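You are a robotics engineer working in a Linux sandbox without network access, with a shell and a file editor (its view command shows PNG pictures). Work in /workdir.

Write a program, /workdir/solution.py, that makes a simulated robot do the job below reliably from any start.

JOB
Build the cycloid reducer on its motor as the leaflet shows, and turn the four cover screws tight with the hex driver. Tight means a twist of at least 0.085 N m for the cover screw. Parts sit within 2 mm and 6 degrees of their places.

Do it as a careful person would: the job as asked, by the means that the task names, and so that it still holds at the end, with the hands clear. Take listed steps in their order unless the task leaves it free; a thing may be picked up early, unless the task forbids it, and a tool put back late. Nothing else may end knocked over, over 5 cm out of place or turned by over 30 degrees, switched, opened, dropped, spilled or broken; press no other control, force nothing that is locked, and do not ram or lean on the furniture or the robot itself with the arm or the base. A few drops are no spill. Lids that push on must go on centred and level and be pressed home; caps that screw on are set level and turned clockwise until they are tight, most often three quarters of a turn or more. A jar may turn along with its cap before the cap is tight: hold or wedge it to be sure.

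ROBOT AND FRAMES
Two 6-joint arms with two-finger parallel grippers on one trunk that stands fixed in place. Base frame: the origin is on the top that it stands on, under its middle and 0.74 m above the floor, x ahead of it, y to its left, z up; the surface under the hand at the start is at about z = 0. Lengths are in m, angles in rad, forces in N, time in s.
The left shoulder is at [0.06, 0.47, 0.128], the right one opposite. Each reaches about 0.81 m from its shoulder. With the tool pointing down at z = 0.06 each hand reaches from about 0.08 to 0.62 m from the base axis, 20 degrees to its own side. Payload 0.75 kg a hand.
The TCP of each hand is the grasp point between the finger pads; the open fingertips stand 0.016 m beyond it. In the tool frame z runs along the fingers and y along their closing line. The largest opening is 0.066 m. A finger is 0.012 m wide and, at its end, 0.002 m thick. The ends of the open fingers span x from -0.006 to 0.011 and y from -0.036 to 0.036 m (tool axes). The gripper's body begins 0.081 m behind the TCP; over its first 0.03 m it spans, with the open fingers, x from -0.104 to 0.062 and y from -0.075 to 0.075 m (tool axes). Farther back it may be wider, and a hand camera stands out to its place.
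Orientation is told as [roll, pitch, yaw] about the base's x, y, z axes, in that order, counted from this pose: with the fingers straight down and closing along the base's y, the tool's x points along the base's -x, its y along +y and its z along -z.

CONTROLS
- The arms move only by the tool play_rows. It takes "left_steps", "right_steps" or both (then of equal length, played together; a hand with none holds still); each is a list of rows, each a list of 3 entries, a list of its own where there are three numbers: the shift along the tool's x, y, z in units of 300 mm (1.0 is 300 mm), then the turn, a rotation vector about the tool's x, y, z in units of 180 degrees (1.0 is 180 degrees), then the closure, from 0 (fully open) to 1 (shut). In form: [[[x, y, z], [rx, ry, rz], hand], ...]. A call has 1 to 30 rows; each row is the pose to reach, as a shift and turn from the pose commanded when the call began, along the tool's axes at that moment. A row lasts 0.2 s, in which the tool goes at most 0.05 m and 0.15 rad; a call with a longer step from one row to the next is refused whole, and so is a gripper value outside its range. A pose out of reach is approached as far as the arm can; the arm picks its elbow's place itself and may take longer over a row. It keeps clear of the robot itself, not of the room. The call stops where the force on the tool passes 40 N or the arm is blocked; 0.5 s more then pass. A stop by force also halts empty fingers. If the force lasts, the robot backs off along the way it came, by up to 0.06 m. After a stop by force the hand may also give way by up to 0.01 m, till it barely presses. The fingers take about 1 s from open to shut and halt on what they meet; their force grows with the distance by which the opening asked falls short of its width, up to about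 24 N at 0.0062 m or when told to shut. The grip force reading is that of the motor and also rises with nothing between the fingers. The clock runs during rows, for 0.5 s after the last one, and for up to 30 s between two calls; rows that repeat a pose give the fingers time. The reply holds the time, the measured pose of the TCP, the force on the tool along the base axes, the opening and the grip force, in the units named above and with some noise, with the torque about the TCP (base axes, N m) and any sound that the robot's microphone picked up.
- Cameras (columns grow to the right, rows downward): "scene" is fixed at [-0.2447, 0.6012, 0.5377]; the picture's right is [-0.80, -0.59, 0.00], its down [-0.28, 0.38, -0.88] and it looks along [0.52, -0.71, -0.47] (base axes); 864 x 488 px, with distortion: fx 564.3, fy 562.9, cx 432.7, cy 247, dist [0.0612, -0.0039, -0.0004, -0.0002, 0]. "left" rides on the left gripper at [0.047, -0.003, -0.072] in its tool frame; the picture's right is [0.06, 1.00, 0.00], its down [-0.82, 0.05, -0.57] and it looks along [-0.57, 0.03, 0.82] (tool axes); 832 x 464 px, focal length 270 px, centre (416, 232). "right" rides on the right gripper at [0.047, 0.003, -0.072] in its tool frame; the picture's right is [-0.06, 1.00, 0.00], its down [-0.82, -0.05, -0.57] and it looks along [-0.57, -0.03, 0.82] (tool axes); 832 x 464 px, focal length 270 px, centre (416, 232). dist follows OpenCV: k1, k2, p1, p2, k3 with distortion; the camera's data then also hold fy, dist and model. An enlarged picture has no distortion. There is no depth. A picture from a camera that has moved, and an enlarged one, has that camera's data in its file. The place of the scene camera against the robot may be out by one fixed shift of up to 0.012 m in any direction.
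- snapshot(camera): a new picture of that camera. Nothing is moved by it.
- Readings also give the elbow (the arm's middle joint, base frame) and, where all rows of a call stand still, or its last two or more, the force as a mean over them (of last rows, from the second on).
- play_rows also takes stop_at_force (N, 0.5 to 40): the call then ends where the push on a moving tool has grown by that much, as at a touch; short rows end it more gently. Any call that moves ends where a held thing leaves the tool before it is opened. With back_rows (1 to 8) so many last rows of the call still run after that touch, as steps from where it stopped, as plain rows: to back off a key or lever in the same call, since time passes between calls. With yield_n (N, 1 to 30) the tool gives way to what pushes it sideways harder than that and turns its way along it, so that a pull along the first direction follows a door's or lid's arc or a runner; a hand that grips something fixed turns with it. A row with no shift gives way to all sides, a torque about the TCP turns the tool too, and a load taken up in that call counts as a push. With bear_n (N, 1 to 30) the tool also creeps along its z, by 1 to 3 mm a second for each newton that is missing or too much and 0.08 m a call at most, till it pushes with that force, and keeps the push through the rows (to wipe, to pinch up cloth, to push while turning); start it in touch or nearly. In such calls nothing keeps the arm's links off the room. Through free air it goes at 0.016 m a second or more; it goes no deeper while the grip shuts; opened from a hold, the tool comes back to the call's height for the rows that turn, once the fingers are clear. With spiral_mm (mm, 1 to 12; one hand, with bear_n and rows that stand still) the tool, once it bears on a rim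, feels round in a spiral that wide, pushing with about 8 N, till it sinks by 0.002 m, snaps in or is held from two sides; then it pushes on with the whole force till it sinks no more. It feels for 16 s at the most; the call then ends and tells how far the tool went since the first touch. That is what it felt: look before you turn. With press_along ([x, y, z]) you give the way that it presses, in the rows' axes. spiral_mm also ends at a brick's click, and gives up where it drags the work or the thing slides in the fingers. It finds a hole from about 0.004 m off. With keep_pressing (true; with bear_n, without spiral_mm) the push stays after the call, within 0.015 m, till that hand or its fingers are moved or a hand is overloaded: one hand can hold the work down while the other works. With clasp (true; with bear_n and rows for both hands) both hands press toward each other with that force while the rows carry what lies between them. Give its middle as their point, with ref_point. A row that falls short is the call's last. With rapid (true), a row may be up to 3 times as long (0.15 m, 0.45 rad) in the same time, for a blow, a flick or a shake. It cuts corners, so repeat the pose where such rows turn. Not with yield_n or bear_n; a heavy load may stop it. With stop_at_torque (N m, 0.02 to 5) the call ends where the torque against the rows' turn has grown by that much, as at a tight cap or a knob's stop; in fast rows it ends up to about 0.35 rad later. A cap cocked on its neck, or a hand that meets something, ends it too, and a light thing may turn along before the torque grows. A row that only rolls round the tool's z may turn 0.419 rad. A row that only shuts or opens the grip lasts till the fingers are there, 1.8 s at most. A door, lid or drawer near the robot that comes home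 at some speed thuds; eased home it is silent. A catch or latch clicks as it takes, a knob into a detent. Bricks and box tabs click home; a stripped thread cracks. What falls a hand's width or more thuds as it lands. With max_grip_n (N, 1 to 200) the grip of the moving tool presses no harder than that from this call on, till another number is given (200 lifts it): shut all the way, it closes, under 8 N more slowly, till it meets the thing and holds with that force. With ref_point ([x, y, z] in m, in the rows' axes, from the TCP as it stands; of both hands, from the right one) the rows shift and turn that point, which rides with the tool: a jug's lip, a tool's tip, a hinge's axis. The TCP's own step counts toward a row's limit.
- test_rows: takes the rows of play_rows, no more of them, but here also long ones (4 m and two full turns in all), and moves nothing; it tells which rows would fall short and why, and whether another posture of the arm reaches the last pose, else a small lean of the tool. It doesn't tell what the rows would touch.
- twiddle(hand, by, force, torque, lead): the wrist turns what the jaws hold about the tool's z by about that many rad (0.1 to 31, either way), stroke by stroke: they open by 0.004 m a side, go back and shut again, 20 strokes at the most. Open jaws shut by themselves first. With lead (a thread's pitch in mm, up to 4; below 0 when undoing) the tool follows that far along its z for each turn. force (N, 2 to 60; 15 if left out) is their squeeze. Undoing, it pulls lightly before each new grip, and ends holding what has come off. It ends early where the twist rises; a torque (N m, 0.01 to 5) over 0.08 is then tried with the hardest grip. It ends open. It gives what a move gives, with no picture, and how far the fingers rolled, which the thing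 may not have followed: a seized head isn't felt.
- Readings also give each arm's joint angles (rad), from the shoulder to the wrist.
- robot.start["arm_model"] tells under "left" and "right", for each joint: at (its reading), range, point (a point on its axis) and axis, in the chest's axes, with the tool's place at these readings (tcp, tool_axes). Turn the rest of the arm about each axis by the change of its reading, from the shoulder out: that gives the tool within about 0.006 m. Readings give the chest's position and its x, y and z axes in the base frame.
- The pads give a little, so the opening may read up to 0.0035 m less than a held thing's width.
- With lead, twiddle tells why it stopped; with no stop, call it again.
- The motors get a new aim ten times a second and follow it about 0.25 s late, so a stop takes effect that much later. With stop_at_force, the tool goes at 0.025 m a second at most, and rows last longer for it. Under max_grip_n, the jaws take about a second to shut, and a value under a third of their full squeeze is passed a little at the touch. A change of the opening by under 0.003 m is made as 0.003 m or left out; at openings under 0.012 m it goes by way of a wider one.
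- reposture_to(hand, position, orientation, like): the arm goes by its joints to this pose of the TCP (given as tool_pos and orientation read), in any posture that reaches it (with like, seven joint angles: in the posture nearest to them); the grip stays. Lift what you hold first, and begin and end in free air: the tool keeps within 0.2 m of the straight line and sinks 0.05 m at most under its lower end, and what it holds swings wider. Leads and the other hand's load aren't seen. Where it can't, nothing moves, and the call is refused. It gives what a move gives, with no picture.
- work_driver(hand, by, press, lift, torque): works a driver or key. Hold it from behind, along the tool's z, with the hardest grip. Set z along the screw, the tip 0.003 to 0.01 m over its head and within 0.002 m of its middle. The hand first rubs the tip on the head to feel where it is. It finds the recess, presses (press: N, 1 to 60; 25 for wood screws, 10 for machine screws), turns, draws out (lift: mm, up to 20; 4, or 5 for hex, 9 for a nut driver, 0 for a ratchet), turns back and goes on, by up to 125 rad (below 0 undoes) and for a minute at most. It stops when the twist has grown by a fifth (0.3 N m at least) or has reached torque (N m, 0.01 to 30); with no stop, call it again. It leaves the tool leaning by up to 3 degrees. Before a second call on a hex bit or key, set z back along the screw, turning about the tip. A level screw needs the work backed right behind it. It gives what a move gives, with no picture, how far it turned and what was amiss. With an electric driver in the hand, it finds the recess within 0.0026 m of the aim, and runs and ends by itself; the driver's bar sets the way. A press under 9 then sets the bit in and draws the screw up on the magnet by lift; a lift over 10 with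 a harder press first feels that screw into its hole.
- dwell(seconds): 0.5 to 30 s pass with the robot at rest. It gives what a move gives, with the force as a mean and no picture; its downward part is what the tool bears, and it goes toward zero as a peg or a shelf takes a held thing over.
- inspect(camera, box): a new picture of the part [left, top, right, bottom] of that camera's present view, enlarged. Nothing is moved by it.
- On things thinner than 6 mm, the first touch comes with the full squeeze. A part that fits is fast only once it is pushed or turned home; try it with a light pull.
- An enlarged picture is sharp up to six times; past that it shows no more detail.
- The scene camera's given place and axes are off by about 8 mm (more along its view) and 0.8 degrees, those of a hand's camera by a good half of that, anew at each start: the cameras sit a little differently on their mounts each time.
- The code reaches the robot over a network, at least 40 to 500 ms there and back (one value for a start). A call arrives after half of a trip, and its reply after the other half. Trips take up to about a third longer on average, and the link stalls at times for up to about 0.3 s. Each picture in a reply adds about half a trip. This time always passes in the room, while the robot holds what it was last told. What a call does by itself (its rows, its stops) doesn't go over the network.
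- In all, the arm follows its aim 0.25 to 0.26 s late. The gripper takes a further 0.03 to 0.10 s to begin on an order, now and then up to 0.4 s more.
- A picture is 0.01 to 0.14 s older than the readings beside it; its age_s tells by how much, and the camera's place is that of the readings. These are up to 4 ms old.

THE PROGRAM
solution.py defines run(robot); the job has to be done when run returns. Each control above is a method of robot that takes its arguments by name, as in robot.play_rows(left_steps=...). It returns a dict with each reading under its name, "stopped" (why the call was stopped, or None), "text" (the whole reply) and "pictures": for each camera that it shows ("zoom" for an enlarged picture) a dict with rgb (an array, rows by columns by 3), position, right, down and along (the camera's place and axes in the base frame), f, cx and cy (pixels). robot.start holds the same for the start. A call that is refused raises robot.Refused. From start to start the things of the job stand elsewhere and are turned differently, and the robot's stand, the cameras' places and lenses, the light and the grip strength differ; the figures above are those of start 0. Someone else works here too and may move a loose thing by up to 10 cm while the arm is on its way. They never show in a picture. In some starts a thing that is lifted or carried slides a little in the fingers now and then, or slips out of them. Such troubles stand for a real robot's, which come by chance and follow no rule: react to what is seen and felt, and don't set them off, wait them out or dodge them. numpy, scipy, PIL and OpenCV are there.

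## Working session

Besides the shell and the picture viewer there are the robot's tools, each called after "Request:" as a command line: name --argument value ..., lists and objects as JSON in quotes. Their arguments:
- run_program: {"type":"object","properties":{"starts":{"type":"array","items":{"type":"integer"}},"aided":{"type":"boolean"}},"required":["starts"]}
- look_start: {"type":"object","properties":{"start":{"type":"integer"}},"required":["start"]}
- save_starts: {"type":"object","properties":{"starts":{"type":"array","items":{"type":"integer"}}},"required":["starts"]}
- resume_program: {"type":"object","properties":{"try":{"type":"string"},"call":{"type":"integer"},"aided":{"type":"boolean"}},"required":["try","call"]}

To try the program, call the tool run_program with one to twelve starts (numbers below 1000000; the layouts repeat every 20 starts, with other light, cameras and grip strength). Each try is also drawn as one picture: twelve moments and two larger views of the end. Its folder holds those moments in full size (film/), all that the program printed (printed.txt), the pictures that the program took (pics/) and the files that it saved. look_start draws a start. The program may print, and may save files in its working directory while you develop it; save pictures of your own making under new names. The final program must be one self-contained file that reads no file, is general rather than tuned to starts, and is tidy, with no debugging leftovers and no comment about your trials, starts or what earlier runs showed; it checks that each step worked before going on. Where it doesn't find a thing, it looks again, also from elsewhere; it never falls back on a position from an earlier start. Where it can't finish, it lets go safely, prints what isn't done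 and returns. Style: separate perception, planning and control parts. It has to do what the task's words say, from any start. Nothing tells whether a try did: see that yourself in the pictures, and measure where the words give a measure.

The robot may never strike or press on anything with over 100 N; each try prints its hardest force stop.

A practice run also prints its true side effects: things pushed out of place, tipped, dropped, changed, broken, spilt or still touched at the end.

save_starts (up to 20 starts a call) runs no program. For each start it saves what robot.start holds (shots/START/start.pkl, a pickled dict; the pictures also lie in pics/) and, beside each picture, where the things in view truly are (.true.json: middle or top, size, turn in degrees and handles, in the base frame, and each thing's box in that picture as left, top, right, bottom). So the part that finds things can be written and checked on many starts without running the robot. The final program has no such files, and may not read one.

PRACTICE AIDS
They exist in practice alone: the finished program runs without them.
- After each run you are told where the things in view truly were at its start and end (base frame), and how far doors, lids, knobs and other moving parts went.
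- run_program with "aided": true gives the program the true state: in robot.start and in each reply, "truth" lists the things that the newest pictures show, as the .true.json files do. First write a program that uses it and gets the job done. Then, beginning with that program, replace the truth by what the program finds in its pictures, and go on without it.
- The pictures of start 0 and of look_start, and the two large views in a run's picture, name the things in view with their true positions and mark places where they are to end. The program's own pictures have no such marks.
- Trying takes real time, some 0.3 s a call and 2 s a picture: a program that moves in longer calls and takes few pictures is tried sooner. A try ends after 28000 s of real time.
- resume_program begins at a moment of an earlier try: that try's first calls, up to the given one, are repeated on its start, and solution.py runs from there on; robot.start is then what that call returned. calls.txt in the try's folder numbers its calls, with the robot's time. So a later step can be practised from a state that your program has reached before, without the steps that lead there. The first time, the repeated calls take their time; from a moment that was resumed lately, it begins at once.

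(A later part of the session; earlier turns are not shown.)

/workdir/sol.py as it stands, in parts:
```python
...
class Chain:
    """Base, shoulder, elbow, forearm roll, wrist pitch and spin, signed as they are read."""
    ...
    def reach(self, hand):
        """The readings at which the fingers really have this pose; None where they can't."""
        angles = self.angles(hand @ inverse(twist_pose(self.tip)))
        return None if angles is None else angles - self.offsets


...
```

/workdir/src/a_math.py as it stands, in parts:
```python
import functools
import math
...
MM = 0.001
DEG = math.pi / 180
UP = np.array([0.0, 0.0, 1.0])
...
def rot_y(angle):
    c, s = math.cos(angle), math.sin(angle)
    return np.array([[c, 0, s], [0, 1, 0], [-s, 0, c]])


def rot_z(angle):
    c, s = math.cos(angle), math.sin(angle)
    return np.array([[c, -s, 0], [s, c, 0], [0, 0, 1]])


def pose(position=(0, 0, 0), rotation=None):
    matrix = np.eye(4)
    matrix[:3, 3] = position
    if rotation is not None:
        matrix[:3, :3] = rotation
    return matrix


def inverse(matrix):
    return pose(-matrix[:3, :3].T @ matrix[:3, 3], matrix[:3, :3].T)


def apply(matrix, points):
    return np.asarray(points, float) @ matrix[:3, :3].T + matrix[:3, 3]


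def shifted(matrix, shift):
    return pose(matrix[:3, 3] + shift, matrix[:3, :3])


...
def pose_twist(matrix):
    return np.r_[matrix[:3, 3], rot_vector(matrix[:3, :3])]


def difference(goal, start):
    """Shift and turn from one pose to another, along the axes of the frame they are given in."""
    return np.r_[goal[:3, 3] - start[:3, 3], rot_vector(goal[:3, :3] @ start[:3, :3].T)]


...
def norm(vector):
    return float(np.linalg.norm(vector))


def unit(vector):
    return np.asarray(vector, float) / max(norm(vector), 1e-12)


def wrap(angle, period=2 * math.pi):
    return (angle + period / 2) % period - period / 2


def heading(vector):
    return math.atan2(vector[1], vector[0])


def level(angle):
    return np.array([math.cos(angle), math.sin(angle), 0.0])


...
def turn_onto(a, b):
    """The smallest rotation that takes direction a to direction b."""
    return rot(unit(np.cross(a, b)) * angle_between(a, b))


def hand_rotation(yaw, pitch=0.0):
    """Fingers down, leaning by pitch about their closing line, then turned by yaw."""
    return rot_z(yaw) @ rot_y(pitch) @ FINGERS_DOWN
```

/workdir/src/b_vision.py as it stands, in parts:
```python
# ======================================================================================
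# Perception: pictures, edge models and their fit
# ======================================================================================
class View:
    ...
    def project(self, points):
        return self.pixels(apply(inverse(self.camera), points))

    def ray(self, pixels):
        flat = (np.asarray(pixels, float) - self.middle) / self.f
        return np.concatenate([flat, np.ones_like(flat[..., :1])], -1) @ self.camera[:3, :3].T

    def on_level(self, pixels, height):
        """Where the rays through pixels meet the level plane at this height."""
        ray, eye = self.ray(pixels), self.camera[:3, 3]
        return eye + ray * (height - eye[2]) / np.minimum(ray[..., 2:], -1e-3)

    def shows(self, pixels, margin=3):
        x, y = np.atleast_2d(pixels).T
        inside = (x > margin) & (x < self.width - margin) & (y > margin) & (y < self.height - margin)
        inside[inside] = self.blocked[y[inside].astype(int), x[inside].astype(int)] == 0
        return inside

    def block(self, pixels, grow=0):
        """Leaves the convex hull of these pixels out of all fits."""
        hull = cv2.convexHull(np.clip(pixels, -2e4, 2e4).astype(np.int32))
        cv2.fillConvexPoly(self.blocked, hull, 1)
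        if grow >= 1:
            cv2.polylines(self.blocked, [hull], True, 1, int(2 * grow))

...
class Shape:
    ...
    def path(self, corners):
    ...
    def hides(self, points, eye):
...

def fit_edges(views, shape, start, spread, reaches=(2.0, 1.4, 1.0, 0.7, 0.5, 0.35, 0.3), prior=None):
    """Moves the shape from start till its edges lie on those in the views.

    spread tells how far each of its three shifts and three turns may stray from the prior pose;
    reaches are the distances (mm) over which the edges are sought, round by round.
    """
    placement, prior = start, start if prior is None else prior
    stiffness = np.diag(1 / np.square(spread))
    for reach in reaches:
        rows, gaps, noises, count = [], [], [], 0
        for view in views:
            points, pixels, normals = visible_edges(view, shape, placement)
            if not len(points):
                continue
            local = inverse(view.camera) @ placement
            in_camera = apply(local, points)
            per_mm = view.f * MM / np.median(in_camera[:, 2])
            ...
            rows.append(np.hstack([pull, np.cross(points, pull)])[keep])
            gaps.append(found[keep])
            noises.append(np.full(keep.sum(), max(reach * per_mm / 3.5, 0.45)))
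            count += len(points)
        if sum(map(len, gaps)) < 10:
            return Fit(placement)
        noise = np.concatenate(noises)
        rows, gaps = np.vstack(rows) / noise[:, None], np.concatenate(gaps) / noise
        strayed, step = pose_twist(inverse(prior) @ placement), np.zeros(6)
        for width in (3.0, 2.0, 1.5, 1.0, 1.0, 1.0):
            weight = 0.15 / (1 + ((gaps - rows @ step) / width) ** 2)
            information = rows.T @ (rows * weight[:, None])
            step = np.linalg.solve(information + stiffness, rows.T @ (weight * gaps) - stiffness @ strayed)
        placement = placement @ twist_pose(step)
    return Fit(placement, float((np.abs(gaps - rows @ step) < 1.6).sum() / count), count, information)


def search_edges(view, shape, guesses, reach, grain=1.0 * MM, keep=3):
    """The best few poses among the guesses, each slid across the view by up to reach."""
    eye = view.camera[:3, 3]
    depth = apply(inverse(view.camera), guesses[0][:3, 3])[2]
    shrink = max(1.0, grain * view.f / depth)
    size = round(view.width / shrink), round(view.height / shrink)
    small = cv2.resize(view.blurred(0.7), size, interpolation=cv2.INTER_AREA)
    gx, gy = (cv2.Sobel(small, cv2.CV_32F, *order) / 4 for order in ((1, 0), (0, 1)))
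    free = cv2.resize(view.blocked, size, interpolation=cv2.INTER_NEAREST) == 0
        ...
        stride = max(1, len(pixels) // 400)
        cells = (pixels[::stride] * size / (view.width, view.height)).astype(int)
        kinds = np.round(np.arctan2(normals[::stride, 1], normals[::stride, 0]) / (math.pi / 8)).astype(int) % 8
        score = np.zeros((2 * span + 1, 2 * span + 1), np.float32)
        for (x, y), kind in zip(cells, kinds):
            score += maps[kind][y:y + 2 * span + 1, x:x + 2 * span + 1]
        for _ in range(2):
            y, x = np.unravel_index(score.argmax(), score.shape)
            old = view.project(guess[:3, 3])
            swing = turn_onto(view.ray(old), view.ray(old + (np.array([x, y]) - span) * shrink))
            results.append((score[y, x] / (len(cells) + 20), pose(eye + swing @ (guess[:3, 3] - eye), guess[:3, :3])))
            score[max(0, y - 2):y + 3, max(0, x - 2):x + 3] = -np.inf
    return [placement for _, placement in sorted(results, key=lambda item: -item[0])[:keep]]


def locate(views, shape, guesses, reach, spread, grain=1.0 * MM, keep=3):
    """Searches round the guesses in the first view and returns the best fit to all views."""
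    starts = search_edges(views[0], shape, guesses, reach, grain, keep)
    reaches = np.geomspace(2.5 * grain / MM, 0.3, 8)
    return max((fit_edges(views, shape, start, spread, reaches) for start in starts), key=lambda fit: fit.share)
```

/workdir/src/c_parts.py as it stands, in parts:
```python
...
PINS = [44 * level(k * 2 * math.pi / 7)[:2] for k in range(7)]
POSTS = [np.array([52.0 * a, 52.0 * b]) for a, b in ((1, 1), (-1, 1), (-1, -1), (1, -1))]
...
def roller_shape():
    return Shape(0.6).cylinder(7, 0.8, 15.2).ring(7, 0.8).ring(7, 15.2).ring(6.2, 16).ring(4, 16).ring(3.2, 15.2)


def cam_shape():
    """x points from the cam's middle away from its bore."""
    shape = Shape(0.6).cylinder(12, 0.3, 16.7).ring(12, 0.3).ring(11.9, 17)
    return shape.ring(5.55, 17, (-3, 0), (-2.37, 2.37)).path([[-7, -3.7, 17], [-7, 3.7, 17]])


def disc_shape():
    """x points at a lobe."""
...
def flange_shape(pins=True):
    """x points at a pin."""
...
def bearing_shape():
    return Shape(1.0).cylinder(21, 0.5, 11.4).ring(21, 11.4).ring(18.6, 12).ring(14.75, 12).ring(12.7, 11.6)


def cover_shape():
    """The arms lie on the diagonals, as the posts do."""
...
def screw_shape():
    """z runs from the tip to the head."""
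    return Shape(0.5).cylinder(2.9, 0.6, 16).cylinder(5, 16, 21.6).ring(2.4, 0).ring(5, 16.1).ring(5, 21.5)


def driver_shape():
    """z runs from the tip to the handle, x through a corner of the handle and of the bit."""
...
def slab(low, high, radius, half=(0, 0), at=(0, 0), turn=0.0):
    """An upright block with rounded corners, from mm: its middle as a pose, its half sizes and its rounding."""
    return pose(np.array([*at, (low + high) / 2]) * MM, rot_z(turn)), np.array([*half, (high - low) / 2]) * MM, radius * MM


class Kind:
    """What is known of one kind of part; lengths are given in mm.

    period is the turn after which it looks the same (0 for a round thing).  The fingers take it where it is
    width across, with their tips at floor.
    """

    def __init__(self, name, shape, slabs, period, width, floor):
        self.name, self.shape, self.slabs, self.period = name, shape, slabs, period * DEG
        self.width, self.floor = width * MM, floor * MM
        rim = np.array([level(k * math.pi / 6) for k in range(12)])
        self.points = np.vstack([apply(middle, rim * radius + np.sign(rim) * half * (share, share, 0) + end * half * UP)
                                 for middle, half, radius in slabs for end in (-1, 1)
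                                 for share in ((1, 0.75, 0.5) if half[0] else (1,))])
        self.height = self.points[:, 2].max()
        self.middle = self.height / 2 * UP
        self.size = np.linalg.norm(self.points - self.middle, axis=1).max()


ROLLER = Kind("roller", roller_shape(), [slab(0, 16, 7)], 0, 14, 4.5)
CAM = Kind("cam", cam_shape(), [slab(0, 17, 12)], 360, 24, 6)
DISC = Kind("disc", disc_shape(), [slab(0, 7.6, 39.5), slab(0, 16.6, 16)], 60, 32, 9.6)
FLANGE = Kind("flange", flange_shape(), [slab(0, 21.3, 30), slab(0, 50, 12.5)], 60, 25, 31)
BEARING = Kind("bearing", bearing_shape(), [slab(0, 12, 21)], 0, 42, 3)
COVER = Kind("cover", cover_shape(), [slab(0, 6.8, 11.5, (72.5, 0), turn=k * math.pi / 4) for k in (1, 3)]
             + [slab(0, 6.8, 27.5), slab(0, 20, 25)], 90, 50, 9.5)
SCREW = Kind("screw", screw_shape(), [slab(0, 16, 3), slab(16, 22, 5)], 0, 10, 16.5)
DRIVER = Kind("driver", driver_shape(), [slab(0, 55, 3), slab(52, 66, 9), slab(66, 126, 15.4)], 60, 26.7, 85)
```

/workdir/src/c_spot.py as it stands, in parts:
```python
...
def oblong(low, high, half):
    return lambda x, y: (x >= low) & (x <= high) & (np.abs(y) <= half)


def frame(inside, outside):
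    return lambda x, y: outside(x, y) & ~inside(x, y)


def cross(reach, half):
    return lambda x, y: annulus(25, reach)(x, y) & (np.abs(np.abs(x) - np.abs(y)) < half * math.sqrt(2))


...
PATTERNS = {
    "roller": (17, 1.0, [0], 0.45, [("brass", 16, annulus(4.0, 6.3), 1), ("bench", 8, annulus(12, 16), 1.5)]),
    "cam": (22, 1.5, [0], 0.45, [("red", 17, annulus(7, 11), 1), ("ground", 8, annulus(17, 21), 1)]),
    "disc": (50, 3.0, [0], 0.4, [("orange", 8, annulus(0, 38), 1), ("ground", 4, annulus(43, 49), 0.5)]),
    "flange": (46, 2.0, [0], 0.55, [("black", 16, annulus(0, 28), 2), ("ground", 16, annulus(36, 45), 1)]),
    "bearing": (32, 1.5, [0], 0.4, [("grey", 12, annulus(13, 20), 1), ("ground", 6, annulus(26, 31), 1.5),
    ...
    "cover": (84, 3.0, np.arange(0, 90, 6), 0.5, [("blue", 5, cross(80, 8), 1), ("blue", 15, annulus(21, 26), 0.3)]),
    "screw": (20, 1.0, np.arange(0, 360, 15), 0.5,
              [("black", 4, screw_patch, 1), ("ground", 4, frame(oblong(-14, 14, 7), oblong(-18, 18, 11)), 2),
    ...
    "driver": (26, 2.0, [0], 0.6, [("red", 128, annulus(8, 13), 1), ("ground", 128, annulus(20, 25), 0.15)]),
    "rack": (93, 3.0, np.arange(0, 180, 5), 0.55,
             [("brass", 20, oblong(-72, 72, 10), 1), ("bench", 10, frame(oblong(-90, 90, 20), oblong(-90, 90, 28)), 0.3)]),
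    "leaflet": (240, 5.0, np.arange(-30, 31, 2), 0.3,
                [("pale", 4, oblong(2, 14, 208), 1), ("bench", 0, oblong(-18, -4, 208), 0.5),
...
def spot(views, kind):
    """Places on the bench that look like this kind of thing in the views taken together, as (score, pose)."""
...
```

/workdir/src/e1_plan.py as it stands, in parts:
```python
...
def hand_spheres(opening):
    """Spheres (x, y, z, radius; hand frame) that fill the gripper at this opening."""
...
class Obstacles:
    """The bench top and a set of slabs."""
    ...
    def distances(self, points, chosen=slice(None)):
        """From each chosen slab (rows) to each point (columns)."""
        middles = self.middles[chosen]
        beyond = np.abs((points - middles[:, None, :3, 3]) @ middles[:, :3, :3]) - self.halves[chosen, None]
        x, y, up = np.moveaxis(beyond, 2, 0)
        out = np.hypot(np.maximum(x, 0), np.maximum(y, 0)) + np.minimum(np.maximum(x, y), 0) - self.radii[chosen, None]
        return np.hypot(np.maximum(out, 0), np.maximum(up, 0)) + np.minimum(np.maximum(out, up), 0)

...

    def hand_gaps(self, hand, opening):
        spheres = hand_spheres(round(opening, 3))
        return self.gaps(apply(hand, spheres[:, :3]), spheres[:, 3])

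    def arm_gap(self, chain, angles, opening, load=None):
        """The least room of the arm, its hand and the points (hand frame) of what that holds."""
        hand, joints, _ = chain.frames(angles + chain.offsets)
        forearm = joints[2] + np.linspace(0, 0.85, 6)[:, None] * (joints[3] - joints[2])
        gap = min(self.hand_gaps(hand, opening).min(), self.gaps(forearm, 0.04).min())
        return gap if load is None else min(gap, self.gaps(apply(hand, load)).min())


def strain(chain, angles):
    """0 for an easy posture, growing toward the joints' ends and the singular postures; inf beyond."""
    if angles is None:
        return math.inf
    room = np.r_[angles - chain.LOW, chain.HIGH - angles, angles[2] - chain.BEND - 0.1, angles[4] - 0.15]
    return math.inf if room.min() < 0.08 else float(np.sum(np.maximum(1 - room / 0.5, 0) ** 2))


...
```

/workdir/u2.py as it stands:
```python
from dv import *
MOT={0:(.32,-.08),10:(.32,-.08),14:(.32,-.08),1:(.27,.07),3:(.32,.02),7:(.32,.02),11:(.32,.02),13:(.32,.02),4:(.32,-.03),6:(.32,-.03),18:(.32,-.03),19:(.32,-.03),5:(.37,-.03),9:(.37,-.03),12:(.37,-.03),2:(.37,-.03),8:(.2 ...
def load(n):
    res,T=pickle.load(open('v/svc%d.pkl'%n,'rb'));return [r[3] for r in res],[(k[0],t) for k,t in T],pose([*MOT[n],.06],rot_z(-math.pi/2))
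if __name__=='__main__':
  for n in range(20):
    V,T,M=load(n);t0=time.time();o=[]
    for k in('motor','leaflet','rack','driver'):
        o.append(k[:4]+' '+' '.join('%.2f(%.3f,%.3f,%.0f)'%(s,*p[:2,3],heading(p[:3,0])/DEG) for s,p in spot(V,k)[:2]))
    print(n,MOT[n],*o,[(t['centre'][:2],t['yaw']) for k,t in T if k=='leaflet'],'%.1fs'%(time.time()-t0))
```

```bash
cd /workdir && python3 - <<'EOF'
s=open('src/b_vision.py').read()
old=s[s.index('def fit_edges('):s.index('    for reach in reaches:')]
new='''def fit_edges(views, shape, start, spread, reaches=(2.0, 1.4, 1.0, 0.7, 0.5, 0.35, 0.3), frame=None):
    """Moves the shape from start till its edges lie on those in the views.

    spread tells how far it may shift along, and turn about, the axes of a frame (by default those of the base);
    reaches are the distances (mm) over which the edges are sought, round by round.
    """
    placement, local = start, inverse(pose(start[:3, 3]) if frame is None else frame) @ start
    turn = local[:3, :3]
    scaled = np.block([[turn, np.cross(local[:3, 3], turn.T).T], [0 * turn, turn]]) / np.array(spread)[:, None]
    stiffness = scaled.T @ scaled
'''
s=s.replace(old,new).replace("pose_twist(inverse(prior) @ placement)","pose_twist(inverse(start) @ placement)")
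s=s.replace('''def locate(views, shape, guesses, reach, spread, grain=1.0 * MM, keep=3):
    """Searches round the guesses in the first view and returns the best fit to all views."""
    starts = search_edges(views[0], shape, guesses, reach, grain, keep)
    reaches = np.geomspace(2.5 * grain / MM, 0.3, 8)
    return max((fit_edges(views, shape, start, spread, reaches) for start in starts), key=lambda fit: fit.share)
''','''def locate(view, shape, guesses, reach, spread, grain=1.0 * MM, keep=3, frame=None, level=False):
    """Searches round the guesses, at their height if level is set, and returns the best fit."""
    starts = search_edges(view, shape, guesses, reach, grain, keep, level)
    reaches = np.geomspace(2.5 * grain / MM, 0.3, 8)
    return max((fit_edges([view], shape, start, spread, reaches, frame) for start in starts), key=lambda fit: fit.share)
''')
s=s.replace("def search_edges(view, shape, guesses, reach, grain=1.0 * MM, keep=3):","def search_edges(view, shape, guesses, reach, grain, keep, level):")
s=s.replace('''            old = view.project(guess[:3, 3])
            swing = turn_onto(view.ray(old), view.ray(old + (np.array([x, y]) - span) * shrink))
            results.append((score[y, x] / (len(cells) + 20), pose(eye + swing @ (guess[:3, 3] - eye), guess[:3, :3])))
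''','''            old = view.project(guess[:3, 3])
            new = old + (np.array([x, y]) - span) * shrink
            place = view.on_level(new, guess[2, 3]) if level else eye + unit(view.ray(new)) * norm(guess[:3, 3] - eye)
            results.append((score[y, x] / (len(cells) + 20), pose(place, guess[:3, :3])))
''')
open('src/b_vision.py','w').write(s)

s=open('src/c_spot.py').read()
s=s.replace('''        "pale":''','''        "dark": (light < -0.6) & (chroma < 0.5) & ~((red + blue < 0.1) & (light > -0.85)),
        "pale":''')
s=s.replace('''"flange": (46, 2.0, [0], 0.55, [("black", 16''','''"flange": (46, 2.0, [0], 0.3, [("dark", 16''')
s=s.replace('''"roller": (17, 1.0, [0], 0.45''','''"roller": (17, 1.0, [0], 0.3''').replace('''"cam": (22, 1.5, [0], 0.45''','''"cam": (22, 1.5, [0], 0.35''').replace('''"screw": (20, 1.0, np.arange(0, 360, 15), 0.5,''','''"screw": (20, 1.0, np.arange(0, 360, 15), 0.4,''')
old=s[s.index('    "rack": (93'):s.index('    "leaflet":')]
s=s.replace(old,'''    "rack": (102, 2.0, np.arange(0, 180, 3), 0.5,
             [("brass", 16, oblong(-88, 88, 11), 1), ("bench", 8, frame(oblong(-93, 93, 15), oblong(-99, 99, 21)), 0.5)]),
''')
open('src/c_spot.py','w').write(s)

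s=open('src/c_parts.py').read()
old=s[s.index('class Kind:'):]
new='''class Kind:
    """What is known of one kind of part; lengths are given in mm and angles in degrees.

    period is the turn after which it looks the same (0 for a round thing).  The fingers take it where it is
    width across: a standing one with their tips at floor, a lying one at hold.  tilts are those at which it rests.
    """

    def __init__(self, name, count, shape, slabs, period, width, floor, hold=0, tilts=(0,)):
        self.name, self.count, self.shape, self.slabs, self.period = name, count, shape, slabs, period * DEG
        self.width, self.floor, self.hold, self.tilts = width * MM, floor * MM, hold * MM, np.array(tilts) * DEG
        self.points = slab_points(slabs)
        self.height = self.points[:, 2].max()
        self.middle = self.height / 2 * UP
        self.size = np.linalg.norm(self.points - self.middle, axis=1).max()

    def resting(self, place, yaw, tilt):
        """Its pose with its middle over a place on a level surface."""
        rotation = rot_z(yaw) @ rot_y(tilt)
        lowest = (self.points @ rotation.T)[:, 2].min()
        return pose(place - (rotation @ self.middle) * (1, 1, 0) - lowest * UP, rotation)

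    def turns(self):
        """The turns about its axis that make no difference."""
        return [pose(rotation=rot_z(turn)) for turn in np.arange(0, 6.2, self.period or 15 * DEG)]


ROLLER = Kind("roller", 7, roller_shape(), [slab(0, 16, 7)], 0, 14, 4.5, 11, (0, 90))
CAM = Kind("cam", 1, cam_shape(), [slab(0, 17, 12)], 360, 24, 6, 12)
DISC = Kind("disc", 1, disc_shape(), [slab(0, 7.6, 39.5), slab(0, 16.6, 16)], 60, 32, 9.6)
FLANGE = Kind("flange", 1, flange_shape(), [slab(0, 21.3, 30), slab(0, 50, 12.5)], 60, 25, 31, 40)
BEARING = Kind("bearing", 1, bearing_shape(), [slab(0, 12, 21)], 0, 42, 3)
COVER = Kind("cover", 1, cover_shape(), [slab(0, 6.8, 11.5, (72.5, 0), turn=k * math.pi / 4) for k in (1, 3)]
             + [slab(0, 6.8, 27.5), slab(0, 20, 25)], 90, 50, 9.5)
SCREW = Kind("screw", 4, screw_shape(), [slab(0.5, 16, 3), slab(16, 22, 5)], 0, 10, 16.8, 19, (81.5, 180))
DRIVER = Kind("driver", 1, driver_shape(), [slab(0, 55, 3), slab(52, 66, 9), slab(66, 126, 15.4)], 60, 26.7, 76, 92)
PARTS = [ROLLER, CAM, DISC, FLANGE, BEARING, COVER, SCREW]


'''
s=s.replace(old,'''def slab_points(slabs):
    """Points on the lower and upper rims of these slabs."""
    rim = np.array([level(k * math.pi / 6) for k in range(12)]).round(9)
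    return np.vstack([apply(middle, rim * radius + np.sign(rim) * half * (share, share, 0) + end * half * UP)
                      for middle, half, radius in slabs for end in (-1, 1)
                      for share in ((1, 0.75, 0.5) if half[0] else (1,))])


'''+new)
open('src/c_parts.py','w').write(s)

s=open('src/e1_plan.py').read()
s=s[:s.index('# ======================================================================================\n# Planning: views and grasps')]
s=s.replace('''    def hand_gaps(''','''    def support(self, place):
        """The top of the low block that lies under this place, or else the bench."""
        tops = self.middles[:, 2, 3] + self.halves[:, 2]
        under = [top for k, top in enumerate(tops) if top < 0.07 and self.halves[k, 0] > 0
                 and self.distances(np.array([[*place[:2], top - MM]]), [k])[0, 0] < 0]
        return np.array([*place[:2], max(under, default=0.0)])

    def hand_gaps(''')
open('src/e1_plan.py','w').write(s)
EOF
cat > src/e2_scene.py <<'EOF'
# ======================================================================================
# Planning: what stands where
# ======================================================================================

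MOTOR_SLABS = ([slab(-60, -49, 2, (84, 64)), slab(-49, 0, 8, (55, 55)), slab(0, 16, 5), slab(0, 27, 3)]
               + [slab(0, 21, 3, at=at) for at in PINS] + [slab(0, 29, 9, at=at) for at in POSTS])
RACK_SLABS = [slab(0, 16, 0, (80, 12)), slab(0, 4, 0, (91, 12))]
STAND_SLABS = [slab(0, 45, 0, (18, 18)), slab(0, 4, 0, (31, 18))]
LEAFLET_SLABS = [(pose([0.094, 0, 0.121], rot_y(28.5 * DEG)), np.array([0.025, 0.218, 0.154]), 0.0),
                 slab(0, 120, 0, (60, 218), (135, 0))]
UNKNOWN_SLABS = [slab(0, 170, 0, (400, 600), (400, 0))]
ROBOT_SLABS = ([slab(0, 44, 50), slab(0, 102, 36), (pose([-0.093, 0, 0.4], rot_y(-0.3)), np.array([0, 0, 0.33]), 0.02)]
               + [slab(0, high, radius, at=(60, y)) for high, radius in ((24, 110), (104, 86), (155, 54)) for y in (-470, 470)])


def placed(slabs, placement):
    return [(placement @ middle, half, radius) for middle, half, radius in slabs]


class Thing:
    def __init__(self, kind, placement, seated=False):
        self.kind, self.pose, self.seated = kind, placement, seated

    @property
    def middle(self):
        return apply(self.pose, self.kind.middle)


class Scene:
    """The fixtures, by name, and the loose and the fitted things."""

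    SLABS = {"motor": MOTOR_SLABS, "rack": RACK_SLABS, "stand": STAND_SLABS, "leaflet": LEAFLET_SLABS,
             "unknown": UNKNOWN_SLABS}

    def __init__(self):
        self.fixtures, self.things = {"unknown": pose()}, []

    def loose(self, kind):
        return [thing for thing in self.things if thing.kind is kind and not thing.seated]

    def obstacles(self, without=None, things=True):
        slabs = list(ROBOT_SLABS)
        for name, placement in self.fixtures.items():
            slabs += placed(self.SLABS[name], placement)
        for thing in self.things if things else ():
            if thing is not without:
                slabs += placed(thing.kind.slabs, thing.pose)
        return Obstacles(slabs)

    def find_fixtures(self, views, names):
        """Takes these fixtures, and the driver in its stand, from views of the bench; True if all were seen."""
        found = {name: spot(views, name) for name in [*names, "driver"]}
        if not all(found.values()):
            return False
        self.fixtures.pop("unknown", None)
        self.fixtures.update({name: found[name][0][1] for name in names})
        place = found["driver"][0][1][:3, 3]
        self.fixtures["stand"] = pose(place, self.fixtures["rack"][:3, :3])
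        self.things = [Thing(DRIVER, pose(place + 0.004 * UP), seated=True)]
        return True

    def find_parts(self, views):
        """Replaces the loose parts by those that the views of the bench show."""
        self.things = [thing for thing in self.things if thing.seated]
        cover, fixed = self.obstacles(), self.obstacles(things=False)
        for kind in PARTS:
            missing = kind.count - sum(thing.kind is kind for thing in self.things)
            for _, found in spot(views, kind.name) if missing else ():
                point = found[:3, 3] + 0.007 * UP
                eyes = [view.camera[:3, 3] for view in views if view.shows(view.project(point))[0]]
                if missing and not all(cover.hides(point, eye) for eye in eyes):
                    self.things.append(Thing(kind, kind.resting(fixed.support(point), heading(found[:3, 0]), kind.tilts[0])))
                    missing -= 1


EOF
cat > src/e3_grasp.py <<'EOF'
# ======================================================================================
# Planning: views and grasps
# ======================================================================================

PAD = np.array([3.0, 0, 14.0]) * MM
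TIP_CORNERS = np.array([[8.6, 0, 17.0], [-1.25, 0, 16.7]]) * MM
PLAY = 0.009
HOVER = 0.035
YAWS = np.arange(24) * 15 * DEG

Grasp = collections.namedtuple("Grasp", "hand width cost")
Plan = collections.namedtuple("Plan", "cost arm grasp target", defaults=(math.inf, None, None, None))


def vantage(chain, mount, point, rotation, distance, off_axis=14 * DEG):
    """The joint angles at which the camera sees the point from this distance, clear of the fingers."""
    sight = mount[:3, 3] + distance * np.array([-math.sin(off_axis), 0, math.cos(off_axis)])
    return chain.reach(pose(point - rotation @ sight, rotation))


def tips_below_pad(rotation):
    return ((PAD - TIP_CORNERS) @ rotation.T)[:, 2].max()


def upright_grasp(kind, yaw, pitch):
    """The hand in the frame of a standing part."""
    rotation = hand_rotation(yaw, pitch)
    return pose((kind.floor + tips_below_pad(rotation)) * UP - rotation @ PAD, rotation)


def grasps(kind, placement, rough):
    """The ways to take a part that rests in this pose.  Rough ones do for moving it but not for fitting it."""
    axis = placement[:3, 2]
    if axis[2] > 0.9:
        return [Grasp(upright_grasp(kind, yaw, pitch), kind.width, 0.8 * abs(pitch))
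                for pitch in np.array([0, -12, 12, -24, 24, -36, 36, -46]) * DEG for yaw in YAWS]
    floor = apply(placement, kind.points)[:, 2].min()
    ways = [(180, -40, 0.0), (180, -32, 0.4), (180, -46, 0.3), (0, 32, 1.2)]
    if rough:
        ways += [(yaw, pitch, 0.5 * abs(pitch) * DEG + (0.7 if yaw % 180 else 0))
                 for yaw in (0, 180, 90, 270) for pitch in (0, -15, 15, -30, 30, -42)]
    found = []
    for yaw, pitch, cost in ways:
        rotation = hand_rotation(heading(axis) + yaw * DEG, pitch * DEG)
        centre = apply(placement, kind.middle if yaw % 180 else kind.hold * UP)
        pad = np.array([*centre[:2], max(centre[2], floor + 0.3 * MM + tips_below_pad(rotation))])
        pad -= (pad[2] - centre[2]) * math.tan(pitch * DEG) * level(heading(axis) + yaw * DEG)
        width = kind.height if yaw % 180 else kind.width
        found.append(Grasp(inverse(placement) @ pose(pad - rotation @ PAD, rotation), width, cost))
    return sorted(found, key=lambda grasp: grasp.cost)


def approach_cost(obstacles, chain, hand, opening, rise):
    """How awkward it is to come straight down to this pose from rise above it; inf where it can't be done."""
    cost, postures = 0.0, []
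    for lift in (rise, 0, rise / 2):
        postures.append(chain.reach(shifted(hand, lift * UP)))
        cost = max(cost, strain(chain, postures[-1]))
        if cost == math.inf or np.abs(postures[0] - postures[-1]).max() > 0.8:
            return math.inf
    depth = -hand_spheres(round(opening, 3))[:, 2]
    wanted, spare = np.interp(depth, (-0.017, 0.0, 0.08), (0.001, 0.003, 0.007)), math.inf
    for lift in (0.0012, 0.012, rise):
        spare = min(spare, (obstacles.hand_gaps(shifted(hand, lift * UP), opening) / wanted).min())
        if spare < 0.3:
            return math.inf
    if obstacles.arm_gap(chain, postures[0], opening) < 0.001:
        return math.inf
    return cost + 1.5 * max(0.0, 1.5 - spare) ** 2 + 0.1 * abs(postures[1][3])


class Planner:
    """Chooses arm, grasp and target for moving one thing.  setbacks are (arm, hand pose) that went wrong."""

    def __init__(self, scene, arms, thing, setbacks):
        self.scene, self.arms, self.thing, self.kind, self.setbacks = scene, arms, thing, thing.kind, setbacks
        self.obstacles, self.known = scene.obstacles(thing), {}

    def cost(self, arm, hand, width, rise):
        key = arm.side, width, rise, (hand.round(4) + 0.0).tobytes()
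        if key not in self.known:
            self.known[key] = approach_cost(self.obstacles, arm.chain, hand, width + PLAY, rise)
            if self.known[key] < math.inf:
                self.known[key] += setback_cost(self.setbacks, arm, hand)
        return self.known[key]

    def best_target(self, arm, grasp, targets, rise, start, bound=math.inf):
        """targets are (extra cost, pose), the cheapest first; start is the posture that the arm comes from."""
        best = Plan(bound)
        for extra, target in targets:
            if extra >= best.cost:
                break
            cost = extra + self.cost(arm, target @ grasp.hand, grasp.width, rise)
            if cost < best.cost:
                cost += 0.05 * norm(arm.chain.reach(target @ grasp.hand) - start)
                best = min(best, Plan(cost, arm, grasp, target), key=lambda plan: plan.cost)
        return best

    def transfer(self, placement, targets, rise, rough=False, bound=math.inf):
        """The cheapest way from this pose to one of the targets in one grasp; no arm if none is under the bound."""
        best = Plan(bound)
        for grasp in grasps(self.kind, placement, rough):
            if grasp.cost + targets[0][0] >= best.cost:
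                break
            for arm in self.arms:
                hand = placement @ grasp.hand
                cost = grasp.cost + self.cost(arm, hand, grasp.width, HOVER)
                if cost < best.cost:
                    plan = self.best_target(arm, grasp, targets, rise, arm.chain.reach(hand), best.cost - cost)
                    best = plan._replace(cost=plan.cost + cost) if plan.arm else best
        return best

    def free_places(self):
        """Places on the bench with room all round, the roomiest first."""
        grid = np.array([(x, y, 0) for x in np.arange(0.1, 0.5, 0.01) for y in np.arange(-0.4, 0.41, 0.01)])
        room = np.minimum(*(self.obstacles.distances(grid + (0, 0, z)).min(0) + z / 2 for z in (0.002, 0.05)))
        merit = np.minimum(room - self.kind.size, 0.06) - 0.05 * np.linalg.norm(grid - (0.25, 0, 0), axis=1)
        places = []
        while len(places) < 14 and merit.max() > 0.004:
            places.append(grid[merit.argmax()])
            merit[np.linalg.norm(grid - places[-1], axis=1) < 0.07] = -1
        return places

    def resting_poses(self, tilt):
        """Poses at this tilt on the free places; the present turn about the thing's own axis is kept."""
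        own = Rotation.from_matrix(self.thing.pose[:3, :3]).as_euler("ZYZ")[2] if tilt else 0.0
        return [self.kind.resting(place, yaw, tilt) @ pose(rotation=rot_z(own))
                for place in self.free_places() for yaw in YAWS[::2]]

    def relay(self, targets, rise, bound):
        """The cheapest way to a place on the bench from where the thing can go on to one of the targets."""
        tilt = min(self.kind.tilts, key=lambda tilt: abs(math.cos(tilt) - self.thing.pose[2, 2]))
        stops = [(self.transfer(stop, targets, rise, bound=bound).cost, stop) for stop in self.resting_poses(tilt)]
        stops = sorted((stop for stop in stops if stop[0] < bound), key=lambda stop: stop[0])
        return self.transfer(self.thing.pose, stops, HOVER, True, bound) if stops else Plan()

    def plan(self, seat, rise):
        """A plan, and whether it ends at the seat."""
        targets = [(0.0, seat @ turn) for turn in self.kind.turns()]
        direct = self.transfer(self.thing.pose, targets, rise)
        relay = self.relay(targets, rise, min(direct.cost, 12) - 1) if direct.cost > 1.8 else Plan()
        return (relay, False) if relay.arm else (direct, True)


def setback_cost(setbacks, arm, hand):
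    return sum(2.5 * math.exp(-norm(difference(hand, other) / np.repeat((0.06, 0.6), 3)) ** 2)
               for culprit, other in setbacks if culprit is arm)


EOF
sed -i 's/^import functools/import collections\nimport functools/' src/a_math.py; python3 build.py
cat > u6.py <<'EOF'
from u2 import *
class FA:
    def __init__(s,side): s.side=side;s.chain=Chain(side)
def scene(n):
    import os
    f='v/scene%d.pkl'%n
    if os.path.exists(f):
        fx,th,M=pickle.load(open(f,'rb'));S=Scene();S.fixtures=fx;K={k.name:k for k in PARTS+[DRIVER]};S.things=[Thing(K[k],p,s) for k,p,s in th];return S,M
    V,T,M=load(n);S=Scene();S.find_fixtures(V,['rack','leaflet']);S.fixtures['motor']=M;S.find_parts(V);e=[]
    for k in PARTS:
        tr=[t for kk,t in T if kk==k.name]
        if len(S.loose(k))!=k.count: print(n,'MISSING',k.name)
        for t in S.loose(k):
            u=min(tr,key=lambda u:norm(t.middle-u['centre']));e.append(norm(t.middle-u['centre']))
            if k is SCREW and abs(wrap(heading(t.pose[:3,2])/DEG-u['yaw']+90,360))>20: print('screw yaw',heading(t.pose[:3,2])/DEG,u['yaw']-90)
            if k in(CAM,DISC,FLANGE): t.pose=pose(t.pose[:3,3],rot_z((u['yaw']+(0 if k is CAM else 30))*DEG))
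    print(n,'max err %.1f'%(max(e)*1000),np.round(S.fixtures['rack'][:2,3]-M[:2,3],4))
    pickle.dump((S.fixtures,[(t.kind.name,t.pose,t.seated) for t in S.things],M),open(f,'wb'));return S,M
def seats(M):
    return [(ROLLER,M@pose([*p*MM,0]),.021) for p in PINS]+[(CAM,M@pose([.003,0,0]),.027),(DISC,M@pose([.003,0,0],rot_z(30*DEG)),.021),(FLANGE,M@pose([0,0,.0005],rot_z(30*DEG)),.021),(BEARING,M@pose([0,0,.045]),.006),(COVER,M@pose([0,0,.026]),.025)]+[(SCREW,M@pose([*p*MM,.025]),.008) for p in POSTS]
if __name__=='__main__':
  arms=[FA('left'),FA('right')]
  for n in map(int,sys.argv[1:]):
    S,M=scene(n);o=[];t0=time.time()
    for k,seat,entry in seats(M):
        t=min(S.loose(k),key=lambda t:norm(t.middle-seat[:3,3]));s=''
        for leg in range(3):
            p,final=Planner(S,arms,t,[]).plan(seat,entry+.018)
            if not p.arm: s+='FAIL(%.2f,%.2f)'%tuple(t.middle[:2]);break
            s+='%s%.1f%s'%(p.arm.side[0],p.cost,'' if final else '>' if p.grasp.width==k.width else '>>');t.pose=p.target
            if final: break
        t.pose=seat if k is not BEARING else shifted(seat,-.023*UP);t.seated=True;o.append(s if k is ROLLER else k.name[:2]+':'+s)
    print(n,*o,'%.0fs'%(time.time()-t0),flush=True)
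EOF
(python3 u6.py 0 1 2 3 4 5 6 7 8 9 > v/a.txt 2>&1 & python3 u6.py 10 11 12 13 14 15 16 17 18 19 > v/b.txt 2>&1; wait); cat v/a.txt v/b.txt | cut -c1-230
```

```text
screw yaw -150.0 -1.0
screw yaw 14.999999999999998 -261.0
screw yaw 165.0 -167.0
screw yaw 165.0 -160.0
0 max err 1.8 [-0.1208 -0.2248]
0 r0.0 l0.6 l0.4 r0.2 r0.0 l0.2 l0.5 ca:r0.0 di:r0.3 fl:l0.5 be:r0.0 co:r0.1 sc:r0.3 sc:r0.3 sc:r0.2>r0.2 sc:r0.2 2s
screw yaw 105.0 -104.0
screw yaw -45.000000000000014 -256.0
screw yaw -120.00000000000004 -27.0
screw yaw 45.0 -162.0
1 max err 3.0 [-0.1191 -0.2238]
1 r0.0 l0.0 l0.0 l0.0 l0.0 l0.0 l0.3 ca:l0.1 di:l0.1 fl:l0.1 be:r0.3 co:r0.3 sc:l0.6>l0.2 sc:r0.2>r0.2 sc:r0.7 sc:FAIL(0.17,-0.22) 3s
screw yaw -30.00000000000003 1.0
screw yaw 14.999999999999998 50.0
screw yaw -45.000000000000014 47.0
screw yaw 75.0 -248.0
2 max err 2.8 [-0.12  -0.224]
2 r0.0 r0.1 l0.5 l0.2 r0.5 l0.2 l0.4 ca:l0.3 di:r0.1 fl:l0.3 be:r0.0 co:r0.1 sc:r0.2 sc:r0.2>r0.2 sc:r0.3 sc:r0.4>l0.2 3s
screw yaw -105.0 -71.0
screw yaw 45.0 70.0
screw yaw 45.0 -228.0
3 max err 2.5 [-0.1204 -0.2254]
3 r0.0 l0.2 l0.1 l0.1 l0.1 l0.1 l0.1 ca:l0.1 di:l0.1 fl:l0.1 be:r0.3 co:r0.3 sc:l1.5>>r0.2 sc:l0.3 sc:r0.3>r0.2 sc:r0.9 3s
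screw yaw -14.999999999999995 -217.0
screw yaw 105.0 -233.0
screw yaw 75.0 -260.0
screw yaw -120.00000000000004 35.0
4 max err 3.2 [-0.1192 -0.2241]
4 l0.4 l0.4 l0.2 l0.0 l0.0 r0.0 l0.3 ca:r0.1 di:l0.3 fl:l0.2 be:r0.1 co:r0.1 sc:r0.3 sc:r0.8 sc:r0.5>r0.3 sc:r1.4 2s
screw yaw -165.0 -139.0
screw yaw 150.0 -56.0
screw yaw 90.0 -236.0
screw yaw 59.99999999999999 -157.0
5 max err 2.1 [-0.1184 -0.2275]
5 r0.0 r0.0 l0.5 l0.2 l0.1 l0.2 l0.3 ca:r0.1 di:l0.3 fl:l0.3 be:r0.3 co:r0.1 sc:r0.2>l0.2 sc:l0.3 sc:r0.3>r0.2 sc:l0.8 3s
screw yaw 59.99999999999999 -153.0
screw yaw 150.0 -64.0
screw yaw -45.000000000000014 -14.0
screw yaw -135.00000000000003 18.0
6 max err 1.8 [-0.1202 -0.2249]
6 r0.0 l0.6 r0.1 l0.1 l0.0 l0.1 l0.3 ca:l0.2 di:l0.2 fl:r0.0 be:r0.0 co:r0.1 sc:r1.2>>l0.2 sc:l0.9>>r0.2 sc:r0.3>r0.2 sc:r1.7 4s
screw yaw -135.00000000000003 -101.0
screw yaw -105.0 -74.0
screw yaw -45.000000000000014 -256.0
screw yaw -59.99999999999999 -25.0
7 max err 2.2 [-0.1204 -0.2272]
7 r0.0 l0.2 l0.1 l0.0 l0.0 l0.0 l0.1 ca:l0.1 di:l0.1 fl:l0.1 be:r0.2 co:r0.3 sc:r0.3 sc:r0.2>r0.2 sc:r0.4 sc:r0.3 2s
screw yaw -14.999999999999995 74.0
screw yaw 180.0 -144.0
screw yaw -135.00000000000003 -109.0
screw yaw -30.00000000000003 8.0
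8 max err 2.6 [-0.1199 -0.2265]
8 r0.1 l0.2 l0.1 r0.1 l0.3 l0.1 l0.2 ca:r0.0 di:l0.1 fl:l0.1 be:r0.1 co:r0.1 sc:r0.4>r0.2 sc:l0.3>l0.2 sc:r0.3>r0.2 sc:r0.5>r0.2 4s
screw yaw 59.99999999999999 89.0
screw yaw 14.999999999999998 51.0
screw yaw 165.0 -171.0
screw yaw 45.0 69.0
9 max err 2.6 [-0.1197 -0.2265]
9 l0.5 l0.5 l0.5 l0.3 l0.1 l0.2 l0.4 ca:r0.0 di:l0.3 fl:l0.3 be:r0.1 co:r0.1 sc:l0.4>l0.2 sc:l0.3 sc:r0.2>r0.2 sc:r1.4 3s
screw yaw -150.0 -116.0
screw yaw -165.0 -137.0
screw yaw -75.00000000000003 9.0
screw yaw -90.00000000000001 -63.0
10 max err 3.4 [-0.1214 -0.2237]
10 r0.4 r0.2 r0.0 r0.2 r0.2 l0.3 l0.4 ca:r0.0 di:l0.5 fl:l0.4 be:r0.0 co:r0.1 sc:r0.2>l0.2 sc:r0.4>r0.2 sc:r0.5>r0.2 sc:r0.8 4s
screw yaw 119.99999999999999 -209.0
screw yaw 0.0 -210.0
screw yaw 180.0 -156.0
screw yaw -90.00000000000001 -7.0
11 max err 3.2 [-0.1211 -0.226 ]
11 l0.2 l0.2 l0.1 l0.0 l0.1 l0.0 l0.1 ca:l1.0 di:l0.1 fl:l0.0 be:l0.0 co:r0.3 sc:r0.2>l0.2 sc:r0.2 sc:r0.3>r0.2 sc:r0.5 3s
screw yaw 14.999999999999998 -259.0
screw yaw 90.0 -244.0
screw yaw -135.00000000000003 22.0
screw yaw 90.0 -114.0
12 max err 2.5 [-0.1205 -0.2237]
12 r0.2 r1.5 r0.2 l0.2 l0.1 l0.1 l0.3 ca:l0.3 di:l0.3 fl:l0.3 be:r0.0 co:r0.1 sc:r0.4>r0.2 sc:l0.3 sc:l0.3>l0.2 sc:r0.7 3s
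screw yaw -90.00000000000001 59.0
screw yaw -90.00000000000001 59.0
screw yaw -14.999999999999995 -230.0
screw yaw 135.0 -79.0
13 max err 2.2 [-0.1205 -0.2254]
13 r0.0 l0.2 l0.1 l0.1 l0.0 l0.0 l0.1 ca:l0.2 di:l0.1 fl:l0.1 be:r0.2 co:r0.2 sc:r0.8>r0.3 sc:r0.2 sc:r0.4>l0.2 sc:r0.3 3s
screw yaw 150.0 -183.0
screw yaw 0.0 -206.0
screw yaw 105.0 -218.0
screw yaw 0.0 -205.0
14 max err 2.7 [-0.1197 -0.2232]
14 r0.0 r0.2 l0.5 l0.3 l0.3 l0.3 r0.2 ca:r0.1 di:l0.5 fl:l0.5 be:r0.0 co:r0.1 sc:r0.5>r0.3 sc:r0.4>r0.2 sc:l0.4 sc:r0.3 3s
screw yaw -105.0 46.0
screw yaw 0.0 -268.0
screw yaw -14.999999999999995 18.0
screw yaw 59.99999999999999 83.0
15 max err 1.9 [-0.1207 -0.2262]
15 r0.0 r0.0 l0.1 l0.0 l0.0 l0.0 l0.2 ca:l0.1 di:l0.1 fl:l0.1 be:r0.1 co:r0.1 sc:r0.3>r0.3 sc:l0.3 sc:r0.4 sc:r1.3 2s
screw yaw 75.0 -252.0
screw yaw 105.0 -101.0
screw yaw -14.999999999999995 -227.0
screw yaw 180.0 -27.0
16 max err 2.6 [-0.1209 -0.2244]
16 l0.0 l0.1 l0.1 l0.0 l0.1 l0.1 l0.3 ca:l0.1 di:l0.0 fl:r0.4 be:r0.5 co:r0.5 sc:r0.5 sc:l0.3>l0.3 sc:l0.3 sc:r0.2 2s
screw yaw 45.0 -165.0
screw yaw -150.0 5.0
screw yaw -150.0 -118.0
screw yaw 150.0 -66.0
17 max err 1.9 [-0.12   -0.2274]
17 r0.0 r0.0 l0.1 l0.1 l0.1 l0.1 l0.1 ca:l0.1 di:l0.1 fl:l0.0 be:r0.0 co:r0.1 sc:r0.2 sc:l0.2>l0.2 sc:r1.6 sc:r1.2 2s
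screw yaw -105.0 -71.0
screw yaw -75.00000000000003 -46.0
screw yaw -14.999999999999995 -220.0
screw yaw -75.00000000000003 72.0
18 max err 2.7 [-0.1213 -0.2247]
18 r0.0 r0.0 l0.2 l0.0 l0.1 l0.1 l0.3 ca:l0.3 di:l0.3 fl:l0.2 be:l0.2 co:r0.1 sc:r0.7>r0.2 sc:l0.3>l0.2 sc:r1.1>l0.2 sc:r0.5 4s
screw yaw -14.999999999999995 12.0
screw yaw -150.0 -127.0
screw yaw 90.0 -117.0
screw yaw 75.0 -250.0
19 max err 3.1 [-0.1192 -0.2251]
19 l0.5 l0.4 r0.0 l0.0 l0.0 l0.1 l0.3 ca:l0.3 di:l0.2 fl:l0.2 be:r0.0 co:r0.1 sc:r0.3>l0.2 sc:r1.1 sc:r0.3>r0.2 sc:r1.3 3s
```

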